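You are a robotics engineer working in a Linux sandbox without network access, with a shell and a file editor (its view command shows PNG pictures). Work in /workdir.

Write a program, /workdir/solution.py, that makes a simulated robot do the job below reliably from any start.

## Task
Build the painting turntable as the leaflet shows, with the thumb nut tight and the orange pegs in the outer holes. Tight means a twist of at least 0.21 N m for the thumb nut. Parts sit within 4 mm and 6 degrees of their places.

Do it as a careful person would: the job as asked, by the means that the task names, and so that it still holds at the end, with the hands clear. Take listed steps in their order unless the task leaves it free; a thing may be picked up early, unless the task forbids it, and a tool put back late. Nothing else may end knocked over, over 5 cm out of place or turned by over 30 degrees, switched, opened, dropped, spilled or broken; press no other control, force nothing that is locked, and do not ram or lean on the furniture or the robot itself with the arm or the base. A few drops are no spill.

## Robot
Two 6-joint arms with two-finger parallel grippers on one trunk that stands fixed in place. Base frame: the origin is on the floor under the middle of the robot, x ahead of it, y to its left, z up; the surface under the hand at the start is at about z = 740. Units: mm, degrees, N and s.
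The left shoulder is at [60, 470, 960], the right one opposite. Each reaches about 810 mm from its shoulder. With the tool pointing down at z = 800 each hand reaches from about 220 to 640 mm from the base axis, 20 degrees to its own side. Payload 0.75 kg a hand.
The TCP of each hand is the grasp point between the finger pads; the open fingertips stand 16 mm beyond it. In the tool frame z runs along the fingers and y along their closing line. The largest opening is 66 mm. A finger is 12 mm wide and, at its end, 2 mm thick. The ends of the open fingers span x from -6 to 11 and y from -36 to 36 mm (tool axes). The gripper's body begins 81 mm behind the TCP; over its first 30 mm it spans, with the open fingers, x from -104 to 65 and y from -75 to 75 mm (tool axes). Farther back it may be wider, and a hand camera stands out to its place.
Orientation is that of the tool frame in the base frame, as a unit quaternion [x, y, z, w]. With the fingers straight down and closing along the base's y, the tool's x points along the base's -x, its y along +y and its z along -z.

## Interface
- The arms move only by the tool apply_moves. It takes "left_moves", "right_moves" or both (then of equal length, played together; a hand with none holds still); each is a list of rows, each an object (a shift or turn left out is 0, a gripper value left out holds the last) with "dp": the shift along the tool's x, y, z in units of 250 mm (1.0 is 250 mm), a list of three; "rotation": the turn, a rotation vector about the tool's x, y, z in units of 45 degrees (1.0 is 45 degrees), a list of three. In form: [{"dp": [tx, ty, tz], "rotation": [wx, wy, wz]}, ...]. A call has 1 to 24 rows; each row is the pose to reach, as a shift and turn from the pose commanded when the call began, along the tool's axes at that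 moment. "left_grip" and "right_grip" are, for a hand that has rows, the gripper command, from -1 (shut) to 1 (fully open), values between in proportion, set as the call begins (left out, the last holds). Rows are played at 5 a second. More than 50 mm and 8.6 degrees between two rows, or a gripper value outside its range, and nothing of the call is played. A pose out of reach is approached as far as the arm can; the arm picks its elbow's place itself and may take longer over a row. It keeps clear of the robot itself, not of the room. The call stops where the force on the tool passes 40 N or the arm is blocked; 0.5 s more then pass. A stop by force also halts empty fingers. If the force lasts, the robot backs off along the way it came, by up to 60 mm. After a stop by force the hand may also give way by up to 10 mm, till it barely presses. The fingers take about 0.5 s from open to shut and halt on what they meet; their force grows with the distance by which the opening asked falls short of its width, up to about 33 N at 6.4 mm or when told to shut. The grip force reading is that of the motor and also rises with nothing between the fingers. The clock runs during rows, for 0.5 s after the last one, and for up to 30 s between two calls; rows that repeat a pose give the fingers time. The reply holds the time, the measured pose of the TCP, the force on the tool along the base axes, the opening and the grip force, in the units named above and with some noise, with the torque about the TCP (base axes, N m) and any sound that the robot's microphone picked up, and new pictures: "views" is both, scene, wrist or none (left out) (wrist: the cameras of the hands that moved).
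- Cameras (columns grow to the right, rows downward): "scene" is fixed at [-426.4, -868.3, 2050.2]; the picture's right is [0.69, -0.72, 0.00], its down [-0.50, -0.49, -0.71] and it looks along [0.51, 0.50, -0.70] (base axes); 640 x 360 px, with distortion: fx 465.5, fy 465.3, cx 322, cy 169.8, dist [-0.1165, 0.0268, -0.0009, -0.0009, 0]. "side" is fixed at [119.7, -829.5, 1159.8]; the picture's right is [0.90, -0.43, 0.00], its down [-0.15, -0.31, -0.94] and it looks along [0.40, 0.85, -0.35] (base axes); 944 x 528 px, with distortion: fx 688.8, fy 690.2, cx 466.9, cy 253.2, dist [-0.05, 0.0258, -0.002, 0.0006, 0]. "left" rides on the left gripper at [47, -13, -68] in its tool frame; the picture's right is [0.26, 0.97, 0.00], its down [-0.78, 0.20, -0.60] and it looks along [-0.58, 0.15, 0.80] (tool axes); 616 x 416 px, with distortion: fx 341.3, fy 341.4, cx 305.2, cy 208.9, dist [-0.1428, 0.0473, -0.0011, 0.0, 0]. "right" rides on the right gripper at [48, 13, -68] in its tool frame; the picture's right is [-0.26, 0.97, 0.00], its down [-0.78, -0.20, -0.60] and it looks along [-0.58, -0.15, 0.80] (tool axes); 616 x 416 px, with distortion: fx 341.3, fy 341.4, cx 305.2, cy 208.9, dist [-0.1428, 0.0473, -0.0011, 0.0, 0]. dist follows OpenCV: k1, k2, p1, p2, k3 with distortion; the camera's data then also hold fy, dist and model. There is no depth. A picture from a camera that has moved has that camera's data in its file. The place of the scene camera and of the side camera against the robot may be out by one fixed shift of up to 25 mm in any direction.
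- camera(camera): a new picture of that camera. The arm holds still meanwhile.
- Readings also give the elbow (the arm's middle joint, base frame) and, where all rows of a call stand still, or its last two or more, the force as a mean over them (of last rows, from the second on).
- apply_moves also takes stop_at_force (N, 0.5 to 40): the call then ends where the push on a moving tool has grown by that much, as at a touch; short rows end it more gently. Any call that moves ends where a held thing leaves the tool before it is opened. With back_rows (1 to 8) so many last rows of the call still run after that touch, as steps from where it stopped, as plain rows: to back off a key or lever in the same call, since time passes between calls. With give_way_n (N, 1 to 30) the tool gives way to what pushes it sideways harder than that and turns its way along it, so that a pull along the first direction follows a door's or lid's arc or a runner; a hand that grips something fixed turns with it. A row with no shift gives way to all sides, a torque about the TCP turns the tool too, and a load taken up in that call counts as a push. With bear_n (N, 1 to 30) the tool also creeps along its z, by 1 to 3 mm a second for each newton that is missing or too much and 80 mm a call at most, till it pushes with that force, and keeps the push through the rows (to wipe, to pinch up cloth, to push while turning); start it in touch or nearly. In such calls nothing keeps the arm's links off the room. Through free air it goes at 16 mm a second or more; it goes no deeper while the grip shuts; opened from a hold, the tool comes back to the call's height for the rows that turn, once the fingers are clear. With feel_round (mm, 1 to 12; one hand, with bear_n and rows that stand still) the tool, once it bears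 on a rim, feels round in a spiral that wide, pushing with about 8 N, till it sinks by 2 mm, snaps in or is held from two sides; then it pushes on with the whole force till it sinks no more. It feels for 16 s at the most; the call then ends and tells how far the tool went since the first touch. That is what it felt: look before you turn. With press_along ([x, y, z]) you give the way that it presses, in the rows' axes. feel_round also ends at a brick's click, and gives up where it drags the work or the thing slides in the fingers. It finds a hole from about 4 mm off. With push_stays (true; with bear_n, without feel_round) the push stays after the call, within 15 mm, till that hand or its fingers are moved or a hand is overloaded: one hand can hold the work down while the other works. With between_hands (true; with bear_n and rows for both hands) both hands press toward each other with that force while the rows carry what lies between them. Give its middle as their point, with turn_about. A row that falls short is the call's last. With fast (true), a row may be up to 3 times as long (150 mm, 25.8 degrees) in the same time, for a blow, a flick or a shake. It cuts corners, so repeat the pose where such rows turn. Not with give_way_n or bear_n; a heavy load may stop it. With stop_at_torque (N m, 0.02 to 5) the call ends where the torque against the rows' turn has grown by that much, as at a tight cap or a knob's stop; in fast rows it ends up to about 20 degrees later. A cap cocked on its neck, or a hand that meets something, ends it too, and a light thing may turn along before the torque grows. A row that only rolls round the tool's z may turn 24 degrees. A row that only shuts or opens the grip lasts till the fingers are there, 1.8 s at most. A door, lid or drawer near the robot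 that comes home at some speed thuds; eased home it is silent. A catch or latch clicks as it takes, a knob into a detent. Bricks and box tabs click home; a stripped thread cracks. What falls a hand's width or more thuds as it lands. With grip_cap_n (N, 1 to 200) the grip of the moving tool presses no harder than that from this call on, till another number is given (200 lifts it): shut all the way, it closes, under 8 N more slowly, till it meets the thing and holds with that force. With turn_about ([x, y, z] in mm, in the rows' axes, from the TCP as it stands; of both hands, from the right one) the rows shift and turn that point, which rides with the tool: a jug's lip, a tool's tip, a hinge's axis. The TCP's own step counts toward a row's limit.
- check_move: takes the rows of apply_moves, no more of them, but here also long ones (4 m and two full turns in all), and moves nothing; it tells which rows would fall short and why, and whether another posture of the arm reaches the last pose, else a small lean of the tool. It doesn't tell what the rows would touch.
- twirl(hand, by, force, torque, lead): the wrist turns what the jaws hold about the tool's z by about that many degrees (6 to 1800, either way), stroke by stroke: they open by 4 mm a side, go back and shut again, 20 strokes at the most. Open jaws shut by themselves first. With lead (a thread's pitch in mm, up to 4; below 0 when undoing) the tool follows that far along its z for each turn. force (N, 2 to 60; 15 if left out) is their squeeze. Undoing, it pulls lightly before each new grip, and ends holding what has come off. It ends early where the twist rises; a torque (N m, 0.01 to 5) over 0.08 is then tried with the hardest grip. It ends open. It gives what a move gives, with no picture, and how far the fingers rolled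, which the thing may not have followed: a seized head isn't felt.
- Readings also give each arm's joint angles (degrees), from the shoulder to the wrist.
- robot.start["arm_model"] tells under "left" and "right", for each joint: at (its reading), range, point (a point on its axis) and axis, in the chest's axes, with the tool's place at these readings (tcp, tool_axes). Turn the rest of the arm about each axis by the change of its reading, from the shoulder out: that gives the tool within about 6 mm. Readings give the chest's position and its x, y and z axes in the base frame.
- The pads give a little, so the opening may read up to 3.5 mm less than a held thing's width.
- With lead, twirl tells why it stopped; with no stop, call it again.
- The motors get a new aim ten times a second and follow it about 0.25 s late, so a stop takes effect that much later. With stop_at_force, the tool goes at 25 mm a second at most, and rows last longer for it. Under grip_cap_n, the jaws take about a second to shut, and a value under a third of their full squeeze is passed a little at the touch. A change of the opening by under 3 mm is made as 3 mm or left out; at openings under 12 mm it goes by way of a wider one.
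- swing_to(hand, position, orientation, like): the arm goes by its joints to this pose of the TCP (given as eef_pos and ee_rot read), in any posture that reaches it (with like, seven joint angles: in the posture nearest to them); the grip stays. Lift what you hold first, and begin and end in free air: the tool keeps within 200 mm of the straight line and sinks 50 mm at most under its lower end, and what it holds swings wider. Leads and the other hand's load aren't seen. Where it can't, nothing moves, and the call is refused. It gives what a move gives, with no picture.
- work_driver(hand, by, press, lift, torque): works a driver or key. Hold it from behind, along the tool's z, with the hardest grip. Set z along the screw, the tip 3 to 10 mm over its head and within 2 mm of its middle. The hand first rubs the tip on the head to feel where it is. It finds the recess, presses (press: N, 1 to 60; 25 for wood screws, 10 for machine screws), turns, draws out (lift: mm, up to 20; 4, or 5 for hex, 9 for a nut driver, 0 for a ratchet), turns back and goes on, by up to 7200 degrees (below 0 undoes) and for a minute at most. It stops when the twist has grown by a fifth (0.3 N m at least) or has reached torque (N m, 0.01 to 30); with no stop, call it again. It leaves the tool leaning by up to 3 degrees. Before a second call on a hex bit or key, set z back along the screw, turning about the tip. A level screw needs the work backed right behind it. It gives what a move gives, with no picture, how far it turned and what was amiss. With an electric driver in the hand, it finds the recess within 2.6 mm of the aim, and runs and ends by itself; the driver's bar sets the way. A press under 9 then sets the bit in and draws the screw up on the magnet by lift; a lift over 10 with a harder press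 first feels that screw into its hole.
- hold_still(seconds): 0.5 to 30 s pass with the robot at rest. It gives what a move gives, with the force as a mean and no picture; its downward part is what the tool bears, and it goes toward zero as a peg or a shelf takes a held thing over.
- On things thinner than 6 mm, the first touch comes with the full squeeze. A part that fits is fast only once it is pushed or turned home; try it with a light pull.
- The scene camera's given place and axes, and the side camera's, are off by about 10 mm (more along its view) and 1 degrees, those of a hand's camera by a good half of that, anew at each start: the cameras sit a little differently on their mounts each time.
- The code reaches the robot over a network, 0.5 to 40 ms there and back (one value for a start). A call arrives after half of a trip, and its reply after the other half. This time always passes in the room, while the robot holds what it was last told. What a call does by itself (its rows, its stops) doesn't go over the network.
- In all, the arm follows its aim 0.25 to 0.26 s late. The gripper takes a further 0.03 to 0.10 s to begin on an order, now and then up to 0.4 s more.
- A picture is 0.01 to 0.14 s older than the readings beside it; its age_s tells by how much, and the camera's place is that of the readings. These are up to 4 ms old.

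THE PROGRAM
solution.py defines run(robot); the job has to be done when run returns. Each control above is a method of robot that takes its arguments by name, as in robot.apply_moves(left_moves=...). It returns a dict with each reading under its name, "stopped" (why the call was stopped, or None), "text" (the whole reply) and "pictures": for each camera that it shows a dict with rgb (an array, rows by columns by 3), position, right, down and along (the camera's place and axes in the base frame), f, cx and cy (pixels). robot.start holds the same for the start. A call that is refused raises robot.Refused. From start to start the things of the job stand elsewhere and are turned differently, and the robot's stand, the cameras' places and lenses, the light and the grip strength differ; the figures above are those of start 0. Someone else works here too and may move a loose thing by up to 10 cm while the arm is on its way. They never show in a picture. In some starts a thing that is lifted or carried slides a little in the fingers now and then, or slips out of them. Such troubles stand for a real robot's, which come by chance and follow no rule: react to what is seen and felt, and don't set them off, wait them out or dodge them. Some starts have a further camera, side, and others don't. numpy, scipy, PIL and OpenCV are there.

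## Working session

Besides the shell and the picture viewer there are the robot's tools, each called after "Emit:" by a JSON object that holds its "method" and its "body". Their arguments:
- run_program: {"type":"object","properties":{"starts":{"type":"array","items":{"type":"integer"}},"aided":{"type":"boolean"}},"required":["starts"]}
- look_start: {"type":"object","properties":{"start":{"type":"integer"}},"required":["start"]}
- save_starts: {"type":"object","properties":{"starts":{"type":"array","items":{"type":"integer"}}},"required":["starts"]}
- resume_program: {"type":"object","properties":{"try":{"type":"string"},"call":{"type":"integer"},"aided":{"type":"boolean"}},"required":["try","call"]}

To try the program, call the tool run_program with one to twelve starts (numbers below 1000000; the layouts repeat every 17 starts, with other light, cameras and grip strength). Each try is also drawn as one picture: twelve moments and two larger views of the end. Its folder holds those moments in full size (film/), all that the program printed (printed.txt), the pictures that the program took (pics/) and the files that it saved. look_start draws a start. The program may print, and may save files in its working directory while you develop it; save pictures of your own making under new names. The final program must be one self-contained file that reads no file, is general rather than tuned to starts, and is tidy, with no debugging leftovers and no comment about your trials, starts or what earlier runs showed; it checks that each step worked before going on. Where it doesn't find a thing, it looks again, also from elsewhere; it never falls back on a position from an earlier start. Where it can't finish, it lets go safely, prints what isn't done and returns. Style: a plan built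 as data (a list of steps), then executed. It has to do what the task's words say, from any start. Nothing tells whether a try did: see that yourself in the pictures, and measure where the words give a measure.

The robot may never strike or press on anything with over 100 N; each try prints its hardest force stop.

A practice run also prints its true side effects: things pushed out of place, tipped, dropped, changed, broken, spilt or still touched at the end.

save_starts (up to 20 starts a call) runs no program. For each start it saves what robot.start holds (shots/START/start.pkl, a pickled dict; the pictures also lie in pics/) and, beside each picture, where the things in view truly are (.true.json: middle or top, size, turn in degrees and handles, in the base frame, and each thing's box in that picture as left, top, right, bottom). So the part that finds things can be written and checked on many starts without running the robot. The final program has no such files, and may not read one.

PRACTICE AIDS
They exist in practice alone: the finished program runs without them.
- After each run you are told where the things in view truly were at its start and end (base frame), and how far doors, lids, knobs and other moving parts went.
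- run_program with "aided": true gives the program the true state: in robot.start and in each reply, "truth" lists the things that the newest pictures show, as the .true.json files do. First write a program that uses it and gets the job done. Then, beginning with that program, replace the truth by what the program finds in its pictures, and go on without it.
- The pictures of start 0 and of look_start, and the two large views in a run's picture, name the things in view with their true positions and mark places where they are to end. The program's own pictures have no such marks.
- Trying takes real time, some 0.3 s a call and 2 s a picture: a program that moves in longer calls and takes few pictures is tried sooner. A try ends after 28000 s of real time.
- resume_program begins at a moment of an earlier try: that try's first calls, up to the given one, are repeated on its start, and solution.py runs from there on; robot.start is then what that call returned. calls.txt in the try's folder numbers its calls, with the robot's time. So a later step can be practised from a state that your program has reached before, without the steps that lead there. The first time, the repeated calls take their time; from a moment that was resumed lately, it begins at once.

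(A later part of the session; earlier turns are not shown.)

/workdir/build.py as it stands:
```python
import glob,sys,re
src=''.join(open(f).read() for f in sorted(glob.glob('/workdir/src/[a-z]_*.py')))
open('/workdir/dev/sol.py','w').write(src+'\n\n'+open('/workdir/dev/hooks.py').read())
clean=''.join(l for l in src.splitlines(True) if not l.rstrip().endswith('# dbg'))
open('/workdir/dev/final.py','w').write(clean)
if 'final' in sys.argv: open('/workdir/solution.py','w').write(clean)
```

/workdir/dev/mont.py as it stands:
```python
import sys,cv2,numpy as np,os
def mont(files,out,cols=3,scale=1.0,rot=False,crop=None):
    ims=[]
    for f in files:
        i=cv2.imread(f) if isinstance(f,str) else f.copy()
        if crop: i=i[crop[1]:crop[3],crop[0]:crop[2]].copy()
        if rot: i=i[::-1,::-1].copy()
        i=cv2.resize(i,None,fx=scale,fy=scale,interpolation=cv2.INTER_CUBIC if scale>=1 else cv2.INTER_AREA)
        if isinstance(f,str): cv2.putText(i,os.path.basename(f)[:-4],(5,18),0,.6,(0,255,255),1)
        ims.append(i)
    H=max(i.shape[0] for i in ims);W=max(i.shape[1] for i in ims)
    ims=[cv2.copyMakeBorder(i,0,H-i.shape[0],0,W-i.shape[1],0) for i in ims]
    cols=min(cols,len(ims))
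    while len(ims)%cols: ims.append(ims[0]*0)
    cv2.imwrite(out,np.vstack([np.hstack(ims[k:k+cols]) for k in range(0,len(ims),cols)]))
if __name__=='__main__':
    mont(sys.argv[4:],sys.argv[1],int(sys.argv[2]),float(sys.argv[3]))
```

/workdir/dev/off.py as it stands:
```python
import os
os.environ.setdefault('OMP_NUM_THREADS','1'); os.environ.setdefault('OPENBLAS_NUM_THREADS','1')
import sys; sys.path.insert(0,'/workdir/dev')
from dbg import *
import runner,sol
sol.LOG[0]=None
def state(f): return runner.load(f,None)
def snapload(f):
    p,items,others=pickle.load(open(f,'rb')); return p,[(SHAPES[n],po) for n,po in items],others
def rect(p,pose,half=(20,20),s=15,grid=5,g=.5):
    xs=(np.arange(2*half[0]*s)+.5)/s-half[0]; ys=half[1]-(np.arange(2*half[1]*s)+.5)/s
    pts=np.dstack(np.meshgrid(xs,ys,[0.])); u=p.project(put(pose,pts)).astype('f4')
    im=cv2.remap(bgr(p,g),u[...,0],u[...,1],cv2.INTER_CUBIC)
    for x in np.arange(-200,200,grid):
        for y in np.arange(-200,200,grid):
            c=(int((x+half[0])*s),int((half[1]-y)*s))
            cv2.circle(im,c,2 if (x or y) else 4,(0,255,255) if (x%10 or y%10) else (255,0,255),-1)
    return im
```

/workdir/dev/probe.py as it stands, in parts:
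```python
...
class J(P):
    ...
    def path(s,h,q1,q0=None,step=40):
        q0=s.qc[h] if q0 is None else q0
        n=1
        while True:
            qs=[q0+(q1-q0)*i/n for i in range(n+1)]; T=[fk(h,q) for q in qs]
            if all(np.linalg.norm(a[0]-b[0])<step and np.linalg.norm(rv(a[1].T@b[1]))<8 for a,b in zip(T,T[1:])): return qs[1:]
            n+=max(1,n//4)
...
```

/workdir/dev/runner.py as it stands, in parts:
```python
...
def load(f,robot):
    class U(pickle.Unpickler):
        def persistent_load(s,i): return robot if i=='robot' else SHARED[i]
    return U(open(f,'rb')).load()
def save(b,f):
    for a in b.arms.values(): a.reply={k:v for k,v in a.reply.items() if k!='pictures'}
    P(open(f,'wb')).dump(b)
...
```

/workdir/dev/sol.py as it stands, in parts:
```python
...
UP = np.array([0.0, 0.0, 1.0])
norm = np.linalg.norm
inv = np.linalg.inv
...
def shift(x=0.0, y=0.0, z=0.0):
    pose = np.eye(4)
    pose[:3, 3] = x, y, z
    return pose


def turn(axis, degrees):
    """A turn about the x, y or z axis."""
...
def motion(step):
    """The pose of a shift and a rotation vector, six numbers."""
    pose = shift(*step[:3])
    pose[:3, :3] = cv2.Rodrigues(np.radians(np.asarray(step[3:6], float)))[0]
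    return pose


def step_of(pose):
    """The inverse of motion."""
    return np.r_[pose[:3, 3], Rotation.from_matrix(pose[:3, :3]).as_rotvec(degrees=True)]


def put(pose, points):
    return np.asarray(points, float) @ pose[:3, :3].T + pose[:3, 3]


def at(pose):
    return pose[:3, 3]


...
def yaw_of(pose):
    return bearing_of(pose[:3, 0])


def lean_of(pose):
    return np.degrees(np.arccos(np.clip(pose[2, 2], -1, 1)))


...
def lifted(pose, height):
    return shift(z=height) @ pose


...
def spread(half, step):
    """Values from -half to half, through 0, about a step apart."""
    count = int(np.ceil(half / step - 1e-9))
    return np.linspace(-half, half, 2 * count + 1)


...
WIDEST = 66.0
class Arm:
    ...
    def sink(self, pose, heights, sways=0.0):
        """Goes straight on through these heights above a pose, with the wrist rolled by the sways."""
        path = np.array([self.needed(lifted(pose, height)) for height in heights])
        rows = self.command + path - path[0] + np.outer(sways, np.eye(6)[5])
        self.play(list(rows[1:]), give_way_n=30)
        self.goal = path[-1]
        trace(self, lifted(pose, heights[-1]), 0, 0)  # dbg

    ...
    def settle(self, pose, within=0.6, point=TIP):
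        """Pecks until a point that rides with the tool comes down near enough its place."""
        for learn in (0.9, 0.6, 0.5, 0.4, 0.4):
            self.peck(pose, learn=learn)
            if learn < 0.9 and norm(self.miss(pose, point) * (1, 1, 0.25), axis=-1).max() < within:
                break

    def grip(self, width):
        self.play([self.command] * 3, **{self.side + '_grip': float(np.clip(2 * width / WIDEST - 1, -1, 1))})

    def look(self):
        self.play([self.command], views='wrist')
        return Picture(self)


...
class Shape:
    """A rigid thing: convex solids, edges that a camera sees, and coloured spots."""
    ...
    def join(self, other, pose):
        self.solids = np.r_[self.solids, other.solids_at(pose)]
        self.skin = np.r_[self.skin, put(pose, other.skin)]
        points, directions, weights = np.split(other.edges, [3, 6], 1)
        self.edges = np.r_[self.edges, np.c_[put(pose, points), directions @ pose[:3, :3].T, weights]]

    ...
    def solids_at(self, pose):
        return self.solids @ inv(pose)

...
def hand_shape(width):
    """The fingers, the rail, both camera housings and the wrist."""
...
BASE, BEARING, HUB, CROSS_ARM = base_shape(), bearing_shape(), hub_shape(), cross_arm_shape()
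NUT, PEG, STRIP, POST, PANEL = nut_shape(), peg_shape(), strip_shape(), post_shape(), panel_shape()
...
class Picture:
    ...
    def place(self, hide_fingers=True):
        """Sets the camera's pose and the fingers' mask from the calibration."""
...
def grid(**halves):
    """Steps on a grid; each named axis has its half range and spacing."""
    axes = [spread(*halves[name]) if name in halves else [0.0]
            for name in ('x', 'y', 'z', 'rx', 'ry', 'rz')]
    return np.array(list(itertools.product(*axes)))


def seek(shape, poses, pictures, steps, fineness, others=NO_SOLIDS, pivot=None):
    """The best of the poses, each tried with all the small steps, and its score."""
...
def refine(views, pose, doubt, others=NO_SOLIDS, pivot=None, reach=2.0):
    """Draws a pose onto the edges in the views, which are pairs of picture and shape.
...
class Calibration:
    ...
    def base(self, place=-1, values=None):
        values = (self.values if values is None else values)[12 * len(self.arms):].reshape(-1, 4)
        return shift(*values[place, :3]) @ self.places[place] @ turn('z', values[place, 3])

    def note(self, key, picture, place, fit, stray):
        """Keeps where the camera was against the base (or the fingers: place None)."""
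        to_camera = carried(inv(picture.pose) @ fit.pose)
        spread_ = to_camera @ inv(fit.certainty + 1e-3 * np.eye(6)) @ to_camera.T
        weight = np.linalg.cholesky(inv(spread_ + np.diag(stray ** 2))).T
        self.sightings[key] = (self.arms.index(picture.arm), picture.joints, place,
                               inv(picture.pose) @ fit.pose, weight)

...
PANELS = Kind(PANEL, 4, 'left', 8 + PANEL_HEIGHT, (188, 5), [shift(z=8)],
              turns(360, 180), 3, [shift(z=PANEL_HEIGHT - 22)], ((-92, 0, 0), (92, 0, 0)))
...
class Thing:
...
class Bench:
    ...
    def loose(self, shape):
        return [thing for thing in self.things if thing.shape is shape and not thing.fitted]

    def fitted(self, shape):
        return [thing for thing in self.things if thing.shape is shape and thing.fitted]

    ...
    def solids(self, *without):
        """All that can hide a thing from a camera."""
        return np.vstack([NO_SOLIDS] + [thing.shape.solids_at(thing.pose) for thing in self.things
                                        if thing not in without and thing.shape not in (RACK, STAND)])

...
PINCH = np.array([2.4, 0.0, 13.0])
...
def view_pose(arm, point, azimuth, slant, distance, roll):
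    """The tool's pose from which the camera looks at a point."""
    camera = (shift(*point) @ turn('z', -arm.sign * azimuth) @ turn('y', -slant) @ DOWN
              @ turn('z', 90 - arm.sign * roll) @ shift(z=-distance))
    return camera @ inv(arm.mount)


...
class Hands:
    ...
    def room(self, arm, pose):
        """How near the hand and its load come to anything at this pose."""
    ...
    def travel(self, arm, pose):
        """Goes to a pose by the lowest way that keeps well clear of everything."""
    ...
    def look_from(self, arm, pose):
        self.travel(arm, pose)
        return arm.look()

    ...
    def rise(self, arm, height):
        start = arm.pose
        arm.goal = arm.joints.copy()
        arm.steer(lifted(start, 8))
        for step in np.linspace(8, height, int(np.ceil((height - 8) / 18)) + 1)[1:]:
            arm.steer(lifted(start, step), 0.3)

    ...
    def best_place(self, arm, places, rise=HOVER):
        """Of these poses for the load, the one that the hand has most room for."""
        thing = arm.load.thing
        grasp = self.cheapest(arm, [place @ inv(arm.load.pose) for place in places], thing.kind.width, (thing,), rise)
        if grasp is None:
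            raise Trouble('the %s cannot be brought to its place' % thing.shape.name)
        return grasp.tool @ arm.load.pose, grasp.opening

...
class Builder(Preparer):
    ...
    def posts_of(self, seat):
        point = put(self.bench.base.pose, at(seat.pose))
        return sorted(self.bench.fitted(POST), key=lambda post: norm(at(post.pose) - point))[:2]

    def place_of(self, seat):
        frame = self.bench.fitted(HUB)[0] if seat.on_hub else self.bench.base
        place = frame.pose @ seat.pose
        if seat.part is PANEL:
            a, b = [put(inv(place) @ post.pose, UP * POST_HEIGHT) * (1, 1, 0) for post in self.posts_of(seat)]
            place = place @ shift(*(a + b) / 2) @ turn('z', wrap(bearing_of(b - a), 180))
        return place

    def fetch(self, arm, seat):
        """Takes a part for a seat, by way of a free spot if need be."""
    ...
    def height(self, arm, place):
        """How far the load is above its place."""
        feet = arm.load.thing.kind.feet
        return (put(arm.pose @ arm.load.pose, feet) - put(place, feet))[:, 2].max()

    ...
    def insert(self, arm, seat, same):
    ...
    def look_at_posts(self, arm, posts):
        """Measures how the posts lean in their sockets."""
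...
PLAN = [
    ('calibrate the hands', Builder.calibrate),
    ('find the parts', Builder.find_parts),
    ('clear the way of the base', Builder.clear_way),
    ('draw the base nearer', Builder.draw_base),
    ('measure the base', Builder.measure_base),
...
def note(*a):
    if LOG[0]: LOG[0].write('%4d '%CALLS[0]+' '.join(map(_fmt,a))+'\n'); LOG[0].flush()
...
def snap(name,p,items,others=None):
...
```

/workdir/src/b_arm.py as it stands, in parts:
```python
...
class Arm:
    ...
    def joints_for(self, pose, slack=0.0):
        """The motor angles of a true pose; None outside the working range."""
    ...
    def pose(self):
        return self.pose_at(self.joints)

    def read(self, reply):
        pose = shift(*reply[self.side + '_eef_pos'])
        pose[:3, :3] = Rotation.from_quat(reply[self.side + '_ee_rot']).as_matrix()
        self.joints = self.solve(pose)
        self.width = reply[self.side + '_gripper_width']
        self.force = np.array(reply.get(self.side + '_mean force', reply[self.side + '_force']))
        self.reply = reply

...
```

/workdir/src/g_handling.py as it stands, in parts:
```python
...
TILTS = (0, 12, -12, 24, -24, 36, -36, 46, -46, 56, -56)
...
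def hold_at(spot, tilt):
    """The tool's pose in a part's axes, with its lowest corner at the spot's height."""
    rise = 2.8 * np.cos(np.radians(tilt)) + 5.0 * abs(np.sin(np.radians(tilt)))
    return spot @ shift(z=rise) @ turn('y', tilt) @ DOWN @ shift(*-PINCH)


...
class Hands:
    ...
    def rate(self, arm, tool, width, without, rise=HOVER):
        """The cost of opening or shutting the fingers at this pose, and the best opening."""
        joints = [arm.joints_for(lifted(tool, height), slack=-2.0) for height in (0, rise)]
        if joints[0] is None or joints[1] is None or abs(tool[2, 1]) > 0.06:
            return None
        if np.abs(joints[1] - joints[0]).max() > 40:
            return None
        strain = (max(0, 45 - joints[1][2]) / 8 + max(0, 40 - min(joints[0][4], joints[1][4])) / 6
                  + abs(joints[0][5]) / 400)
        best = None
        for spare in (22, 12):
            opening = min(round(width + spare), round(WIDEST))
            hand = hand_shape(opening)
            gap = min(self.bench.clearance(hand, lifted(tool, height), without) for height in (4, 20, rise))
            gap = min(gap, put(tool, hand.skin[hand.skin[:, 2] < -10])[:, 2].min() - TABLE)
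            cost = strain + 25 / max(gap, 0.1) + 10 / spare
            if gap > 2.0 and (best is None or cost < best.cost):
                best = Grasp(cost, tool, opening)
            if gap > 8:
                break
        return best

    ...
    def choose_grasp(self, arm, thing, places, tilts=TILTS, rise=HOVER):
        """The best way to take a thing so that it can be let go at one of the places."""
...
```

View /workdir/start0/pics/000_side.png

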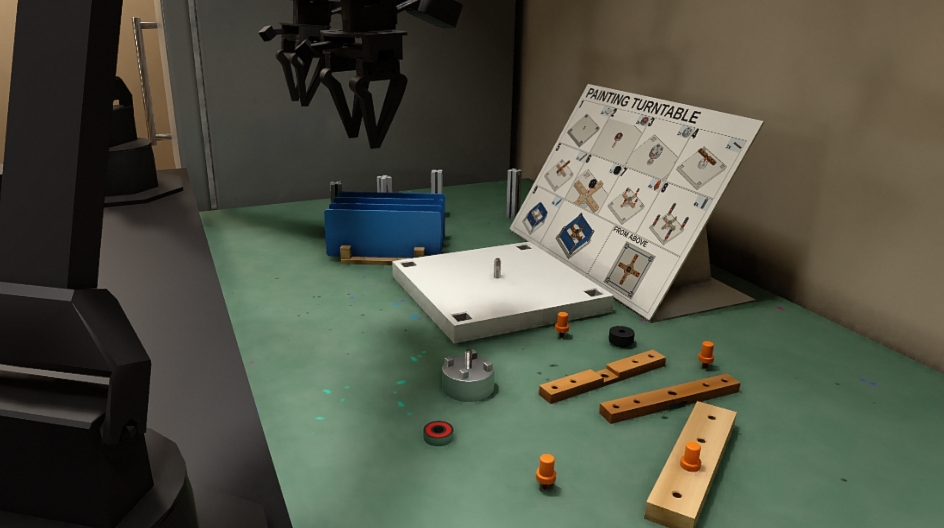

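```bash
cd /workdir && cat runs/033_start5/log.txt | cut -c1-230 | head -120; cat dev/dbg.py; ls runs/033_start5 runs/032_start5
```

```text
 323 === step 21 fit panel 1 wall 0 cpu 1
 323   travel left 0 2.00 9.30
 326   post [(224.1 -46.4 752.1 y-4.7 l0.2) m0.55 s1.00 t1.00] top [-99.8 -99.7  79.9]
 326   travel left 0 5.00 25.00
 328   post [(423.6 -61.7 752.1 y-4.3 l0.9) m0.78 s1.00 t1.00] top [  99.6 -101.5   79.8]
 328   grasp panel (471.0 306.2 749.1 y10.5 l0.0) tool (470.6 306.1 824.1 y-169.5 l168.0) cost 7.66 opening 25
 329   travel left 900 4.40 25.00
 331   see panel [(467.4 306.0 749.2 y10.9 l0.0) m0.94 s0.60 t0.17] moved [-3.6 -0.2  0.1]
 332       . l z850.4 e [ 0.4 -3.   0.5] r [-0.7  0.2  0.2] dq [-0.01  0.11 -0.34 -0.93  0.04  0.35] tr [-0.2  0.4  0.4  0.5  0.  -0.5] F [ 1. -1.  2.]  
 333       . l z850.4 e [ 0.1 -0.1  0.2] r [ 0.2 -0.   0.2] dq [-0.09  0.05 -0.13  0.23  0.19 -0.38] tr [-0.1  0.4  0.5  0.1 -0.2 -0.1] F [ 0. -0.  1.]  
 334   see panel [(466.5 305.9 750.1 y10.8 l0.0) m0.94 s0.62 t0.14] moved [-1.  -0.1  1. ]
 336       . l z825.1 e [0.5 0.5 0.4] r [ 0.   0.2 -0.1] dq [ 0.13  0.06 -0.23 -0.21  0.3   0.37] tr [-0.3  0.3  0.7  0.4 -0.4 -0.6] F [ 1. -1.  2.] hold 
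 337   shut 1.80 28.40 error [ 0.7  -0.35  0.27  0.03 -0.17 -0.07]
 338       . l z833.1 e [-1.5  0.1 -1.8] r [0.1 0.2 0.1] dq [-0.06  0.12  0.19 -0.03 -0.04 -0.15] tr [-0.1 -1.1 -0.3  0.2  0.2  0.1] F [ 0. -0. -3.] hold 
 339       . l z849.1 e [-1.6  1.  -2.3] r [0.1 0.3 0.1] dq [ 0.03  0.13  0.29  0.01 -0.11 -0.05] tr [-0.2 -1.1 -0.4  0.1  0.2 -0. ] F [-0. -1. -4.]  
 340       . l z865.1 e [-0.6  1.1 -1.5] r [ 0.2  0.2 -0.1] dq [0.07 0.14 0.09 0.09 0.02 0.14] tr [-0.2 -1.2 -0.2  0.   0.1 -0.2] F [ 0.  0. -4.]  
 341   load panel [(466.4 308.1 788.5 y10.7 l0.7) m1.00 s0.12 t0.24] change [-0.01  0.03 -0.02  0.09 -0.7  -0.09] or 1.00 [-0.   0.  -0.   0.1 -0.7 -0.1] width 1.80
 341   travel left 870 3.40 16.60
 343   load panel [(322.7 -52.3 861.5 y-5.0 l1.0) m0.44 s0.12 t0.00] change [ 0.03 -0.06  0.08  0.13  0.06  0.02] or 1.00 [ 1.1  0.   3.3 -0.1  0.9  0. ] width 1.80
 343   host post [(423.6 -62.6 752.1 y-4.3 l0.9) m0.84 s0.10 t1.00] change [ 0.02 -0.84 -0.   -0.02 -0.    0.02]
 344       . l z933.1 e [ 1.2  1.7 -6.5] r [1.  0.1 0.1] dq [ 0.06  0.83 -0.36  0.33  0.42  0.07] tr [-0.3 -1.9  0.7 -0.1 -0.5 -0.4] F [  4. -13.   1.]  
 345       . l z933.1 e [-0.7  0.2 -1.5] r [ 0.5 -0.3 -0.2] dq [-0.22  0.28 -0.21  0.46  0.28  0.06] tr [-0.  -2.1  0.9 -0.5 -0.7 -0.4] F [  6. -13.   0.]  
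 346       . l z933.1 e [-0.1  0.3 -0.3] r [-0.3 -0.   0.2] dq [ 0.03 -0.57  1.13 -0.1  -0.82 -0.33] tr [-0.2 -1.5 -0.4 -0.3  0.2 -0.1] F [  6. -13.   1.]  
 346   above [[-0.2, -0.4, 85.7], [-0.1, 0.2, 85.8]]
 347   host post [(423.7 -62.3 752.1 y-4.3 l0.9) m0.65 s0.09 t1.00] change [ 0.11 -0.59 -0.   -0.01 -0.    0.03]
 349       . l z915.1 e [ 1.4 -0.6  7.2] r [-1.1 -0.7  0.6] dq [ 0.   -1.19  0.99  0.29 -0.92 -0.76] tr [-0.1 -0.8 -0.3 -0.7  0.4  0.4] F [ 4. -9.  2.] hold 
 350       . l z915.1 e [ 1.3 -0.9  4.5] r [-1.  -0.8  0.4] dq [-0.05 -1.19  1.53  0.4  -1.5  -0.71] tr [-0.1 -0.8 -0.  -0.7  0.2  0.2] F [  3. -10.   4.] hold 
 351   load panel [(327.5 -57.3 840.1 y-4.2 l2.5) m0.98 s0.12 t0.08] change [ 0.22 -0.08  0.55 -0.38 -1.5  -0.24] or 0.98 [ 0.1 -0.  -0.8 -0.2 -6.1  0.1] width 1.80
 351   entered to 75.71 of 80.00 (4.0 -1.5 71.9 y0.7 l2.5) [ 3.8  -9.72  3.31]
 352       . l z927.5 e [ 0.3  0.7 -1.2] r [ 0.1 -0.1 -0.1] dq [ 0.01 -0.18  0.59  0.14 -0.36  0.07] tr [-0.1 -1.6 -0.9 -0.5  0.4 -0.1] F [ 1. -2. -3.] hold 
 353       . l z936.7 e [ 0.7  0.6 -1.5] r [-0.  -0.2 -0.2] dq [ 0.02 -0.37  1.01  0.2  -0.77  0.08] tr [-0.2  0.  -1.3 -0.5  0.8 -0.1] F [-2.  6. -3.]  
 354       . l z945.8 e [0.7 0.5 1.2] r [-0.1 -0.2 -0.1] dq [ 0.03 -0.43  0.63  0.14 -0.43  0.02] tr [-0.2  0.2 -1.2 -0.5  0.7 -0.1] F [-3.  8. -3.]  
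 355   load panel [(328.6 -57.2 867.7 y-4.5 l2.9) m0.90 s0.12 t0.03] change [ 0.01  0.03  0.02  0.19 -0.08  0.06] or 0.66 [-5.1  0.1  7.9 -0.3 14.4 -0.2] width 1.80
 355   host post [(423.5 -62.4 752.1 y-4.4 l0.9) m0.78 s0.18 t1.00] change [-0.1  -0.64 -0.   -0.01  0.   -0.06]
 356       . l z933.7 e [ 0.3  0.4 -1. ] r [ 0.1 -0.  -0. ] dq [ 0.03  0.02  0.15  0.05 -0.07  0.03] tr [-0.2 -1.5 -0.4 -0.5  0.2 -0.3] F [  4. -13.   1.]  
 357       . l z933.7 e [-0.1 -0.3  0.5] r [0.  0.  0.1] dq [-0.02  0.16 -0.39  0.01  0.25 -0.07] tr [-0.2 -1.7 -0.  -0.5 -0.  -0.2] F [  5. -13.   1.]  
 357   above [[-0.1, -0.4, 86.5], [-0.1, -0.2, 86.5]]
 358   host post [(423.7 -62.0 752.1 y-4.3 l0.9) m0.85 s0.05 t1.00] change [ 0.11 -0.25 -0.   -0.01 -0.    0.01]
 360       . l z915.7 e [ 1.  -0.7  7.4] r [-0.6 -0.3  0.4] dq [ 0.03 -0.44 -0.53  0.08  0.34 -0.28] tr [-0.2 -1.1  0.2 -0.5 -0.2 -0. ] F [ 2. -8.  1.] hold 
 361       . l z915.7 e [ 1.6 -1.5  5.6] r [-0.8 -0.4  0.1] dq [ 0.06 -0.48 -0.08  0.07 -0.34 -0.12] tr [-0.2 -1.1  0.6 -0.5 -0.3 -0.3] F [  5. -10.   4.] hold 
 362   load panel [(325.8 -56.9 841.6 y-4.8 l1.3) m0.94 s0.12 t0.09] change [ 0.07  0.03  0.17 -0.11 -0.6  -0.04] or 0.69 [ 3.  -0.1 -4.7  0.1 -8.8  0.1] width 1.80
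 362   entered to 75.12 of 80.00 (2.9 -2.0 73.4 y0.2 l1.3) [ 3.57 -9.8   3.49]
 363       . l z920.0 e [ 0.2 -0.5  4.8] r [-0.3 -0.3  0.2] dq [-0.05 -0.2  -0.5   0.13  0.37 -0.17] tr [-0.1 -0.  -0.2 -0.7 -0.1  0.1] F [-4. 10. -2.] hold 
 364       . l z902.0 e [ 1.  -2.8  9.4] r [-1.  -0.3  0.1] dq [-0.   -0.32 -1.15 -0.07  0.45 -0.03] tr [-0.2  0.1  0.5 -0.5 -0.2 -0. ] F [ 0. -3.  4.] hold 
 365   load panel [(324.8 -58.6 830.4 y-4.7 l1.5) m0.57 s0.12 t0.14] change [ 0.07 -0.09  0.27 -0.11 -0.72 -0.26] or 0.81 [  1.9  -0.1  -3.8   0.1 -14.7   0.2] width 1.80
 365   lowered to 91.92 aim 54.12 (15.6 -3.9 67.8 y0.1 l15.2) [ 0.44 -3.6   4.35]
 366       . l z938.8 e [-0.3  0.2  3.7] r [-0.4 -0.4 -0. ] dq [-0.08 -0.94  1.13  0.17 -0.69 -0.13] tr [-0.1  0.7 -1.8 -0.7  1.   0.1] F [-4. 11. -1.] hold 
 367       . l z950.5 e [-0.1 -0.5 -1.4] r [ 0.  -0.  -0.1] dq [-0.03  0.07  0.13 -0.   -0.21 -0.01] tr [-0.1 -0.3 -0.8 -0.6  0.5 -0. ] F [ 0.  0. -1.] hold 
 368   load panel [(338.7 -57.3 874.6 y-4.7 l16.1) m0.42 s0.11 t0.32] change [-0.2  -0.31  0.61  0.03 -1.08 -0.31] or 0.70 [-0.  -0.2  5.3  0.1  1.8  0.1] width 1.80
 368   host post [(423.7 -62.5 752.1 y-4.3 l0.9) m0.68 s0.11 t1.00] change [ 0.13 -0.71 -0.   -0.02 -0.    0.01]
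 368 Traceback (most recent call last):
  File "/workdir/dev/runner.py", line 43, in run
    try: PLAN[i][1](b,*PLAN[i][2:])
         ~~~~~~~~~~^^^^^^^^^^^^^^^^
  File "/workdir/dev/sol.py", line 1778, in fit
    self.insert(arm, seat, inv(self.place_of(seat)) @ place)
    ~~~~~~~~~~~^^^^^^^^^^^^^^^^^^^^^^^^^^^^^^^^^^^^^^^^^^^^^
  File "/workdir/dev/sol.py", line 1756, in insert
    if self.enter(arm, seat, place) and self.lower(arm, seat, place):
       ~~~~~~~~~~^^^^^^^^^^^^^^^^^^
  File "/workdir/dev/sol.py", line 1723, in enter
    arm.settle(lifted(tool, seat.mouth + 6), 0.5, feet)
    ~~~~~~~~~~^^^^^^^^^^^^^^^^^^^^^^^^^^^^^^^^^^^^^^^^^
  File "/workdir/dev/sol.py", line 287, in settle
    self.peck(pose, learn=learn)
    ~~~~~~~~~^^^^^^^^^^^^^^^^^^^
  File "/workdir/dev/sol.py", line 249, in peck
    path = [self.needed(lifted(pose, height)) for height in heights]
            ~~~~~~~~~~~^^^^^^^^^^^^^^^^^^^^^^
  File "/workdir/dev/sol.py", line 227, in needed
    raise Trouble('a place is out of the reach of the %s arm' % self.side)
sol.Trouble: a place is out of the reach of the left arm

import os
os.environ.setdefault('OMP_NUM_THREADS','1'); os.environ.setdefault('OPENBLAS_NUM_THREADS','1')
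import sys,pickle,glob,time
from sol import *
from mont import mont
cv2.setNumThreads(1)
np.set_printoptions(suppress=True,precision=2,linewidth=200)
def bgr(p,g=.6): return np.ascontiguousarray((255*(p.rgb[...,::-1]/255.)**g).astype('u1'))
def draw(im,p,shape,pose,col=(0,0,255),others=NO_SOLIDS,s=1,o=(0,0)):
    si=Sight(p,shape,pose,others)
    for u in p.project(put(pose,si.edges[:,:3])):
        u=(u-o+.5)*s-.5; cv2.circle(im,(int(u[0]*16),int(u[1]*16)),10 if s==1 else 18,col,-1,cv2.LINE_AA,4)
    return im
def maskline(im,p):
    cv2.drawContours(im,cv2.findContours(p.free,1,2)[0],-1,(255,255,0),1); return im
def crop(p,shape,pose,size=300,others=NO_SOLIDS,pad=1.25,text='',dots=True,centre=None,half=None):
    u=p.project(shape.points_at(pose)); u=np.clip(u,0,[616,416]); c=(u.min(0)+u.max(0))/2; h=max(np.ptp(u,axis=0).max()/2*pad,15)
    if centre is not None: c=p.project(np.array(centre,float)); h=half*p.scale(np.array(centre,float))
    s=size/2/h; o=c-h; M=np.array([[s,0,(-o[0]+.5)*s-.5],[0,s,(-o[1]+.5)*s-.5]]); im=cv2.warpAffine(bgr(p),M,(size,size),flags=cv2.INTER_CUBIC)
    if dots: draw(im,p,shape,pose,others=others,s=s+1e-6,o=o)
    cv2.putText(im,text,(2,12),0,.42,(0,255,255),1); return im
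DATA={int(f.split('start')[1].split('/')[0]):f for f in sorted(glob.glob('/workdir/runs/01[012]_*/data.pkl'))}
def load(n):
    st,out=pickle.load(open(DATA[n],'rb'))
    class R: start=st
    A={s:Arm(R,s) for s in('right','left')}; P=[]
    for s,t,r in out:
        A[s].read(r); p=Picture(A[s]); p.tag=t; p.truth=r.get('truth',[]); P.append(p)
    return A,P
def loadc(n):
    A,P=load(n); c=pickle.load(open(f'/workdir/tmp/cal_{n}.pkl','rb'))
    for s,a in A.items(): a.offsets,a.mount=c[s]
    for p in P: p.place()
    C=Calibration(list(A.values())); C.base=lambda: c['base']
    for a in A.values(): C.see_white([p for p in P if p.arm is a and p.tag=='cal'])
    return A,P,c['base']
def truth(n):
    import json
    try: return json.load(open(f'/workdir/shots/{n%17}/pics/000_scene.true.json'))['things']
    except Exception: return []
SH={'ball bearing':BEARING,'turntable hub':HUB,'cross arm':CROSS_ARM,'canvas peg':PEG,'grooved post':POST,'splash panel':PANEL}
def tpose(t):
    h=t['size'][2]
    return shift(*t['centre'])@turn('z',t['yaw'])@turn('x',t['tilt'])@shift(z=-h/2)
def ortho(P,z,xr=(150,900),yr=(-560,540),c=1.5):
    xs,ys=np.arange(xr[1],xr[0],-c),np.arange(yr[1],yr[0],-c)
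    pts=np.dstack(np.meshgrid(xs,ys,[z],indexing='ij')).astype('f4'); tot=0; W=1e-9
    for p in P:
        u=p.project(pts); d=pts-at(p.pose); w=(-unit(d)[...,2])**24*sample(p.free,u)
        tot=tot+w[...,None]*sample(bgr(p),u); W=W+w
    im=np.ascontiguousarray((tot/W[...,None]).astype('u1'))
    for x in range(0,1000,100):
        for y in range(-600,600,100): cv2.drawMarker(im,(int((yr[1]-y)/c),int((xr[1]-x)/c)),(0,255,255),0,7 if y else 13)
    return im

SHAPES={s.name:s for s in list(KINDS)+[BASE,LEAFLET,RACK,STAND]}
def bench_of(n):
    b=Bench(); L=pickle.load(open(f'/workdir/tmp/bench_{n}.pkl','rb')); b.move_base(L[0][1])
    b.things+=[Thing(SHAPES[s],p) for s,p in L[2:]]
    pan=b.loose(PANEL); m=np.mean([at(p.pose) for p in pan],0); b.things.append(Thing(RACK,shift(*m[:2],TABLE)@turn('z',yaw_of(pan[0].pose))))
    return b
def plan_view(things,s=.36,text='',extra=()):
    im=np.full((int(720*s),int(1100*s),3),255,'u1'); col={'red':(0,0,255),'orange':(0,140,255),'wood':(40,120,170),'grey':(110,110,110),'black':(0,0,0),'blue':(255,0,0),None:(0,170,0)}
    for sh,P,c in [(t.shape,t.pose,col[t.shape.colour]) for t in things]+list(extra):
        p=sh.points_at(P); u=np.c_[550-p[:,1],870-p[:,0]]*s
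        cv2.polylines(im,[cv2.convexHull((u*16).astype('i4'))],True,c,1,cv2.LINE_AA,4)
    cv2.putText(im,text,(2,12),0,.42,(0,0,0),1); im[-1]=0; im[:,-1]=0; return im
runs/032_start5:
calls.txt
film
film.png
log.txt
pics
printed.txt
snaps
solution.py
state_19_222.pkl
state_20_258.pkl
state_21_291.pkl
state_22_323.pkl

runs/033_start5:
calls.txt
film
film.png
log.txt
pics
printed.txt
snaps
solution.py
```

```bash
cd /workdir && cp -r src tmp/src_v2 && python3 - <<'E'
import re
p='src/g_handling.py'; s=open(p).read()
s=s.replace("strain = (max(0, 45 - joints[1][2]) / 8 + max(0, 40 - min(joints[0][4], joints[1][4])) / 6","strain = ((max(0, 56 - joints[1][2]) / 9) ** 2 + max(0, 40 - min(joints[0][4], joints[1][4])) / 6")
open(p,'w').write(s)
E
python3 build.py && cat > tmp/t1.py <<'E'
import sys; sys.path.insert(0,'/workdir/dev')
from off import *
b=state('/workdir/runs/032_start5/state_22_323.pkl')
for t in b.bench.fitted(POST): t.pose=lifted(t.pose,4)
L,R=b.arms['left'],b.arms['right']; L.clamp=R.clamp=None
for st in PLAN[21:25]:
    seat=st[2]; place=b.place_of(seat); thing=min(b.bench.loose(PANEL),key=lambda t:norm(at(t.pose)-L.shoulder))
    print(st[0],at(place))
    for tilt in (0,12,-12,24,-24,36,-36,46):
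        hold=hold_at(PANELS.spots[0],tilt)
        for same in PANELS.alike:
            g=b.rate(L,place@same@hold,3,(thing,),102)
            if g: print('   tilt',tilt,'yaw',round(yaw_of(same)),'cost %.1f'%g.cost,L.joints_for(lifted(place@same@hold,80)).round(0))
        for same in PANELS.alike:
            g=b.rate(L,thing.pose@same@hold,3,(thing,))
            if g and st is PLAN[21]: print('        take tilt',tilt,'yaw',round(yaw_of(same)),'cost %.1f'%g.cost,L.joints_for(thing.pose@same@hold).round(0))
    g=b.choose_grasp(L,thing,[place@s for s in PANELS.alike],TILTS,102); print(' ->',lean_of(g.tool),g.cost)
E
python3 tmp/t1.py
```

```text
fit panel 1 [323.84 -54.05 768.2 ]
        take tilt 0 yaw 0 cost 3.0 [-22.  29.  96.   2.  54. -32.]
        take tilt 0 yaw 180 cost 3.3 [-22.  28.  97.   2.  54. 148.]
   tilt 12 yaw 180 cost 6.4 [-68.  48.  41.  12.  84. 117.]
        take tilt 12 yaw 0 cost 3.6 [-19.  36.  85.  -4.  70. -26.]
        take tilt 12 yaw 180 cost 3.9 [-26.  23. 107.  12.  40. 137.]
   tilt -12 yaw 0 cost 7.4 [-67.  49.  40.  12.  85. -62.]
        take tilt -12 yaw 0 cost 3.3 [-25.  24. 106.  12.  40. -42.]
        take tilt -12 yaw 180 cost 3.6 [-20.  35.  86.  -5.  69. 154.]
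   tilt 24 yaw 180 cost 1.9 [-72.  43.  54.  25.  74. 109.]
        take tilt 24 yaw 0 cost 3.4 [-17.  44.  73.  -9.  85. -24.]
        take tilt 24 yaw 180 cost 5.6 [-30.  21. 116.  34.  28. 115.]
   tilt -24 yaw 0 cost 2.0 [-71.  43.  53.  24.  74. -70.]
        take tilt -24 yaw 0 cost 5.2 [-29.  21. 115.  33.  29. -64.]
        take tilt -24 yaw 180 cost 3.6 [-17.  43.  74.  -9.  84. 156.]
   tilt 36 yaw 180 cost 2.3 [-76.  40.  63.  38.  67.  98.]
        take tilt 36 yaw 0 cost 4.3 [-15.  53.  59. -13. 100. -23.]
        take tilt 36 yaw 180 cost 7.1 [-34.  20. 123.  71.  25.  76.]
   tilt -36 yaw 0 cost 2.5 [-75.  41.  62.  38.  68. -81.]
        take tilt -36 yaw 0 cost 6.4 [ -33.   20.  122.   69.   25. -102.]
        take tilt -36 yaw 180 cost 3.9 [-15.  52.  61. -13. 100. 157.]
        take tilt 46 yaw 180 cost 10.4 [-37.  22. 127.  98.  31.  46.]
 -> 155.9991744439298 8.280544400071761
fit panel 2 [431.23  37.97 768.2 ]
   tilt 0 yaw 0 cost 9.1 [ -50.   50.   38.    2.   92. -134.]
   tilt 12 yaw 0 cost 1.7 [ -46.   40.   56.   -8.   75. -129.]
   tilt -12 yaw 180 cost 1.7 [-47.  41.  55.  -7.  76.  50.]
   tilt 24 yaw 0 cost 1.6 [ -43.   35.   69.  -19.   62. -120.]
   tilt -24 yaw 180 cost 1.5 [-43.  35.  68. -19.  63.  59.]
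   tilt 36 yaw 0 cost 2.2 [ -39.   31.   79.  -35.   53. -106.]
   tilt -36 yaw 180 cost 2.5 [-40.  32.  78. -35.  53.  73.]
 -> 168.00082555474754 6.531890083703784
fit panel 3 [231.82  53.34 768.2 ]
   tilt 0 yaw 0 cost 1.5 [-68.  22.  87.   2.  71.  27.]
   tilt 0 yaw 180 cost 1.8 [ -68.   21.   88.    2.   70. -153.]
   tilt 12 yaw 0 cost 1.6 [-70.  30.  74.   7.  86.  24.]
   tilt 12 yaw 180 cost 1.8 [ -65.   15.   99.   -5.   56. -147.]
   tilt -12 yaw 0 cost 1.5 [-65.  15.  98.  -5.  56.  33.]
   tilt -12 yaw 180 cost 1.8 [ -70.   29.   76.    7.   86. -156.]
   tilt 24 yaw 0 cost 1.6 [-72.  39.  61.  11. 102.  23.]
   tilt 24 yaw 180 cost 3.6 [ -62.   10.  109.  -17.   42. -135.]
   tilt -24 yaw 0 cost 3.3 [-62.  10. 108. -17.  43.  44.]
   tilt -24 yaw 180 cost 2.0 [ -72.   38.   63.   11.  101. -157.]
   tilt 36 yaw 180 cost 4.8 [ -58.    7.  118.  -39.   31. -112.]
   tilt -36 yaw 0 cost 5.5 [-59.   7. 117. -38.  32.  66.]
 -> 179.99916134174995 4.507822601599676
fit panel 4 [339.2  145.36 768.2 ]
   tilt 0 yaw 0 cost 1.6 [-50.  17.  94.   2.  68. 135.]
   tilt 0 yaw 180 cost 1.4 [-50.  18.  93.   2.  69. -44.]
   tilt 12 yaw 0 cost 1.6 [-55.  12. 102.  12.  58. 126.]
   tilt 12 yaw 180 cost 1.4 [-46.  24.  84.  -6.  80. -39.]
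   tilt -12 yaw 0 cost 1.6 [-46.  23.  85.  -6.  80. 141.]
   tilt -12 yaw 180 cost 1.4 [-54.  13. 101.  12.  58. -54.]
   tilt 24 yaw 0 cost 2.1 [-59.   9. 110.  27.  49. 111.]
   tilt 24 yaw 180 cost 1.4 [-42.  31.  75. -13.  93. -36.]
   tilt -24 yaw 0 cost 1.7 [-43.  30.  76. -13.  92. 144.]
   tilt -24 yaw 180 cost 2.0 [-59.   9. 109.  27.  49. -68.]
   tilt 36 yaw 0 cost 2.9 [-65.   8. 116.  47.  45.  91.]
   tilt 36 yaw 180 cost 1.6 [-40.  39.  66. -19. 105. -35.]
   tilt -36 yaw 0 cost 2.6 [-40.  38.  67. -19. 104. 145.]
   tilt -36 yaw 180 cost 3.2 [-64.   8. 116.  46.  45. -88.]
   tilt 46 yaw 180 cost 2.4 [-38.  46.  58. -24. 114. -36.]
 -> 179.99916134174995 4.41753902616428
```

```bash
cd /workdir && cat > tmp/s1.py <<'E'
seat=PLAN[21][2]; L,R=b.arms['left'],b.arms['right']
b.look_at_posts(L,b.posts_of(seat)); b.fetch(L,seat)
place,opening=b.best_place(L,[b.place_of(seat)@s for s in PANELS.alike],102); same=inv(b.place_of(seat))@place
tool=place@inv(L.load.pose)
b.travel(L,lifted(tool,100))
R.grip(WIDEST)
b.bench.things.append(Thing(hand_shape(2),L.pose))
pose=view_pose(R,at(place)+UP*150,75,55,280,0)
note('room',b.room(R,pose),R.joints_for(pose))
p=b.look_from(R,pose); b.bench.things.pop()
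snap('watch',p,[(PANEL,L.pose@L.load.pose),(BASE,b.bench.base.pose)]+[(POST,t.pose) for t in b.bench.fitted(POST)])
b.same=same
import sol
save(b,'state_21_%d.pkl'%sol.CALLS[0])
E
cat > dev/cfg.json <<'E'
{"state":"/workdir/runs/032_start5/state_22_323.pkl","script":"/workdir/tmp/s1.py","do":["for t in b.bench.fitted(POST): t.pose=lifted(t.pose,4)"]}
E
cat solution.py
```

```text
import sys; sys.path.insert(0,'/workdir/dev')
from runner import run
```

Emit:
{"method": "resume_program", "body": {"try": "032_start5", "call": 323}}

```text
start 5: the program ran to its end; ended at 640 s after 23 calls; force stops 0; side effects: spin panel is still touched; picture: runs/034_start5/film.png
truly, at the start (base frame, mm): ball bearing middle [398.0, 79.0, 744.0], turned 139.0 degrees; turntable hub middle [290.0, -99.0, 764.0], turned -37.0 degrees; cross arm middle [452.0, -211.0, 746.0], turned -19.0 degrees; cross arm middle [682.0, -297.0, 746.0], turned -15.0 degrees; canvas peg middle [411.0, -319.0, 756.0], turned 104.0 degrees; grooved post middle [458.0, 407.0, 788.0], turned -81.0 degrees; splash panel middle [471.0, 308.0, 788.0], turned 11.0 degrees; canvas peg middle [418.0, -372.0, 756.0], turned -11.0 degrees; grooved post middle [624.0, 318.0, 788.0], turned -72.0 degrees; splash panel middle [478.0, 273.0, 788.0], turned 11.0 degrees; canvas peg middle [549.0, -140.0, 756.0], turned -7.0 degrees; grooved post middle [659.0, 256.0, 788.0], turned -86.0 degrees; splash panel middle [485.0, 237.0, 788.0], turned 11.0 degrees; canvas peg middle [637.0, -160.0, 756.0], turned -155.0 degrees; grooved post middle [654.0, 420.0, 788.0], turned -106.0 degrees; splash panel middle [491.0, 202.0, 788.0], turned 11.0 degrees
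truly, at the end (base frame, mm): ball bearing middle [271.0, -176.0, 744.0], turned 4.0 degrees; turntable hub middle [321.0, -300.0, 764.0], turned -59.0 degrees; cross arm middle [452.0, -211.0, 746.0], turned -19.0 degrees; cross arm middle [682.0, -297.0, 746.0], turned -15.0 degrees; canvas peg middle [411.0, -319.0, 756.0], turned 104.0 degrees; grooved post middle [424.0, -62.0, 800.0], turned -5.0 degrees; splash panel middle [324.0, -51.0, 907.0], turned 175.0 degrees; canvas peg middle [418.0, -372.0, 756.0], turned -11.0 degrees; grooved post middle [225.0, -46.0, 800.0], turned 176.0 degrees; splash panel middle [478.0, 273.0, 788.0], turned 11.0 degrees; canvas peg middle [549.0, -140.0, 756.0], turned -7.0 degrees; grooved post middle [241.0, 153.0, 800.0], turned 85.0 degrees; splash panel middle [485.0, 237.0, 788.0], turned 11.0 degrees; canvas peg middle [637.0, -160.0, 756.0], turned -155.0 degrees; grooved post middle [440.0, 138.0, 800.0], turned 175.0 degrees; splash panel middle [491.0, 202.0, 788.0], turned 11.0 degrees
```

```bash
cd /workdir && cut -c1-200 runs/034_start5/log.txt; ls runs/034_start5 runs/034_start5/snaps; cp runs/034_start5/snaps/*watch.jpg tmp/v.jpg
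```

```text
 323   travel left 0 2.00 9.30
 326   post [(224.1 -46.4 752.1 y-4.6 l0.3) m0.55 s1.00 t1.00] top [-99.8 -99.5  79.9]
 326   travel left 0 5.00 25.00
 328   post [(423.5 -61.7 752.1 y-4.4 l1.0) m0.79 s1.00 t1.00] top [  99.7 -101.6   79.8]
 328   grasp panel (471.0 306.2 749.1 y10.5 l0.0) tool (478.3 307.6 822.6 y-169.5 l156.0) cost 8.26 opening 15
 329   travel left 900 3.90 22.10
 331   see panel [(472.9 306.8 748.7 y10.9 l0.0) m0.95 s0.68 t0.35] moved [ 1.9  0.6 -0.4]
 332       . l z847.6 e [ 0.6 -3.7  0.9] r [-0.9  0.2  0.3] dq [ 0.02  0.21 -0.45 -0.96  0.19  0.03] tr [-0.3  0.3  0.5  0.5 -0.1 -0. ] F [-0. -1.  2.]  
 333       . l z847.6 e [-0.2  0.4 -0.1] r [ 0.2  0.3 -0.1] dq [-0.02  0.23 -0.32  0.12  0.43 -0.01] tr [-0.2  0.1  0.8  0.3 -0.5  0. ] F [-1.  1.  1.]  
 334   see panel [(471.6 306.6 748.8 y10.9 l0.0) m0.92 s0.68 t0.28] moved [-1.3 -0.2  0.1]
 336       . l z822.3 e [ 0.5 -0.8  0.8] r [-0.1 -0.1 -0.2] dq [-0.06 -0.   -0.18 -0.03  0.08  0.18] tr [-0.2  0.2  0.8  0.4 -0.4 -0.2] F [-0. -1.  2.] hold 
 337   shut 1.80 29.40 error [ 0.02  0.86  0.86 -0.05  0.08 -0.27]
 338       . l z830.1 e [-0.9  0.2 -4.3] r [ 0.2  0.4 -0.1] dq [-0.05  0.55 -0.03  0.07 -0.11  0.  ] tr [-0.2 -1.8  0.2  0.3 -0.1 -0.2] F [ 0. -0. -4.] hold 
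 339       . l z846.1 e [-1.3  0.3 -4. ] r [ 0.1  0.4 -0.2] dq [-0.05  0.42  0.15  0.09 -0.13  0.18] tr [-0.2 -1.6  0.   0.2 -0.  -0.4] F [ 0. -1. -4.]  
 340       . l z862.1 e [-1.1  0.2 -2.7] r [ 0.   0.4 -0.3] dq [-0.01  0.33  0.06  0.01  0.02  0.28] tr [-0.2 -1.7  0.   0.3 -0.2 -0.5] F [ 1. -1. -4.]  
 341   load panel [(470.4 306.8 785.5 y10.4 l0.3) m1.00 s0.12 t0.34] change [ 0.04  0.13 -0.04  0.06 -0.21  0.04] or 1.00 [ 1.8  0.1  0.2  0.  -0.4 -0. ] width 1.80
 341   travel left 950 5.00 14.50
 344 room 30.00 [ 44.71 -13.14 113.29   9.18  63.72 -44.09]
 344   travel right 0 5.00 25.00
runs/034_start5:
calls.txt
film
film.png
log.txt
pics
printed.txt
snaps
solution.py
state_21_346.pkl

runs/034_start5/snaps:
0326_post.jpg
0326_post.pkl
0328_post.jpg
0328_post.pkl
0331_see_panel.jpg
0331_see_panel.pkl
0334_see_panel.jpg
0334_see_panel.pkl
0341_load_panel.jpg
0341_load_panel.pkl
0346_watch.jpg
0346_watch.pkl
```

View /workdir/tmp/v.jpg

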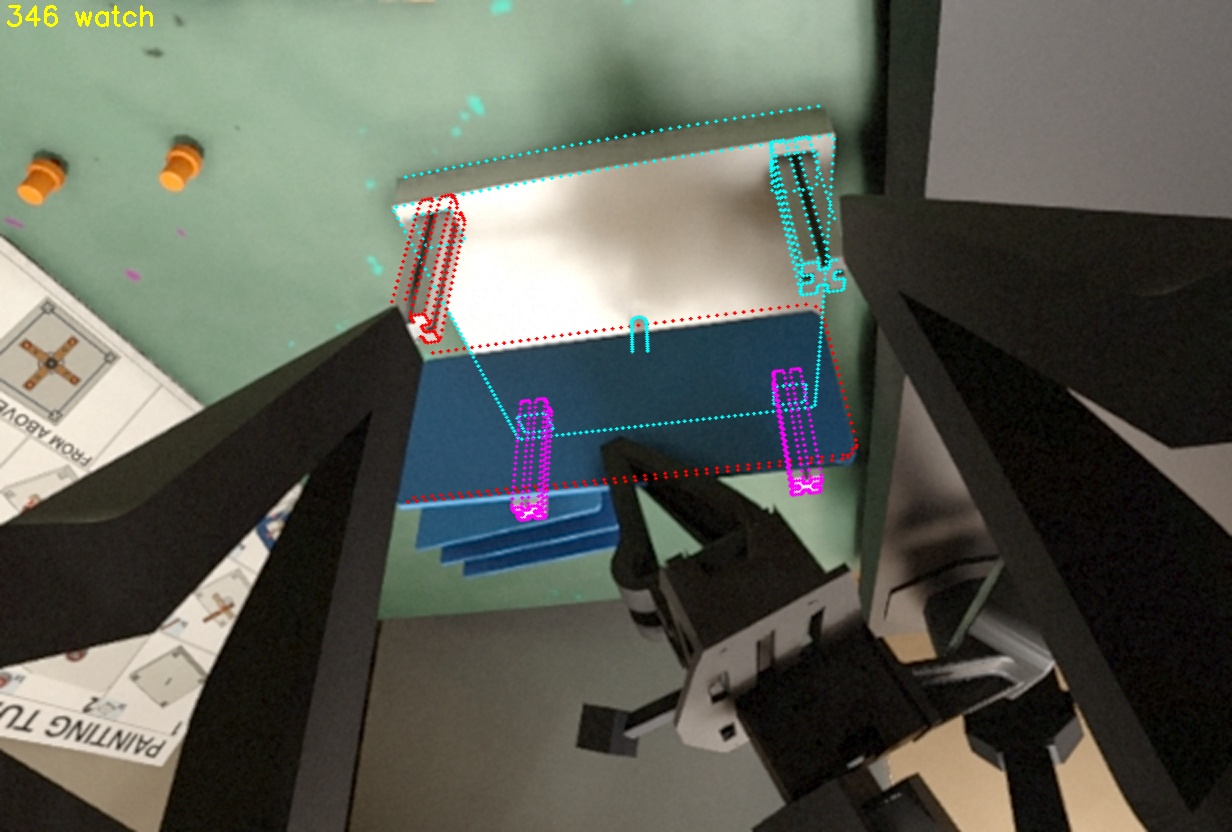

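```bash
cd /workdir && cat > tmp/pan.py <<'E'
seat=PLAN[21][2]; L,R=b.arms['left'],b.arms['right']; same=b.same
import sol
def frame():
    sh=Shape('frame','grey')
    for t in [b.bench.base]+b.bench.fitted(POST): sh.join(t.shape,inv(b.bench.base.pose)@t.pose)
    return sh
FR=frame()
def watch(tag=''):
    p=R.look(); guess=L.pose@L.load.pose
    oth=np.r_[PANEL.solids_at(guess),hand_shape(2).solids_at(L.pose)]
    piv=shift(*at(b.place_of(seat)))@shift(z=60)
    f=refine([(p,FR)],b.bench.base.pose,[3,3,3,.5,.5,.5],oth,piv,3.0)
    p.pose=b.bench.base.pose@inv(f.pose)@p.pose
    oth=np.r_[b.bench.solids(L.load.thing),hand_shape(2).solids_at(L.pose)]
    piv=guess@shift(z=60)
    po,_=seek(PANEL,[piv@turn('y',a)@inv(piv)@guess for a in spread(8,4)],[p],grid(x=(6,1.5),z=(9,1.5),ry=(2,1)),1.5,oth,piv)
    g=refine([(p,PANEL)],po,[3,.5,3,.2,3,.2],oth,piv,2.0)
    pl=b.place_of(seat)@same
    ft=put(inv(pl)@g.pose,PANELS.feet)
    note('  watch',tag,'frame m%.2f'%f.match,step_of(inv(b.bench.base.pose)@f.pose).round(1),'panel m%.2f s%.2f'%(g.match,g.seen),'feet',(ft-PANELS.feet-UP*80).round(1).tolist(),'vs arm',step_of(inv(piv)@g.pose@inv(guess)@piv).round(1))
    snap('watch'+tag,p,[(PANEL,g.pose)],oth)
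    return g.pose,piv,guess
def adopt():
    po,piv,guess=watch('adopt')
    st=step_of(inv(piv)@po@inv(guess)@piv)*(1,0,1,0,1,0)
    L.load.pose=inv(L.pose)@piv@motion(st)@inv(piv)@guess
def own():
    p=L.look(); pivot,pose=p.tool@shift(*PINCH),p.tool@L.load.pose
    fit=refine([(p,PANEL)],pose,[.1,.5,.3,.6,.3,.6],pivot=pivot,reach=1.2)
    ch=step_of(inv(pivot)@fit.pose@inv(pose)@pivot)
    L.load.pose=inv(p.tool)@fit.pose
    oth=np.r_[b.bench.solids(L.load.thing,b.bench.base,*b.bench.fitted(POST)),PANEL.solids_at(fit.pose)]
    piv=shift(*at(b.place_of(seat)))@shift(z=80)
    f=refine([(p,FR)],b.bench.base.pose,[1.5,1.5,.6,.2,.2,.4],oth,piv,2.0)
    c=f.pose@inv(b.bench.base.pose); pl=c@b.place_of(seat)@same
    note('  own m%.2f'%fit.match,ch.round(2),'frame m%.2f s%.2f'%(f.match,f.seen),step_of(inv(piv)@c@piv).round(2),'feet',(put(inv(pl)@fit.pose,PANELS.feet)-PANELS.feet-UP*80).round(1).tolist())
    snap('own',p,[(FR,f.pose),(PANEL,fit.pose)],oth)
    return pl
def rewatch():
    b.bench.things.append(Thing(hand_shape(2),L.pose))
    b.travel(R,view_pose(R,at(b.place_of(seat))+UP*195,75,62,250,0)); b.bench.things.pop()
E
cat > tmp/s2.py <<'E'
exec(open('/workdir/tmp/pan.py').read())
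rewatch(); own(); adopt()
for t,r,amp in [(0,0,0),(0,0,0),(1.5,0,0),(-1.5,0,0),(0,0,3),(1.5,0,3),(-1.5,0,3),(0,1.5,3),(0,-1.5,3)]:
    note('TRIAL',t,r,amp)
    place=own()@shift(y=t)@turn('z',r/1.6)
    tool=place@inv(L.load.pose); feet=put(L.load.pose,PANELS.feet)
    L.settle(lifted(tool,84),.5,feet); own()
    h=b.height(L,place)
    n=49 if amp else 7
    L.sink(tool,np.linspace(h,72,n),amp*np.sin(np.arange(n)*np.pi/4))
    watch('down'); own()
    b.rise(L,20); adopt()
E
echo '{"state":"/workdir/runs/034_start5/state_21_346.pkl","script":"/workdir/tmp/s2.py"}' > dev/cfg.json
```

```text
(no output)
```

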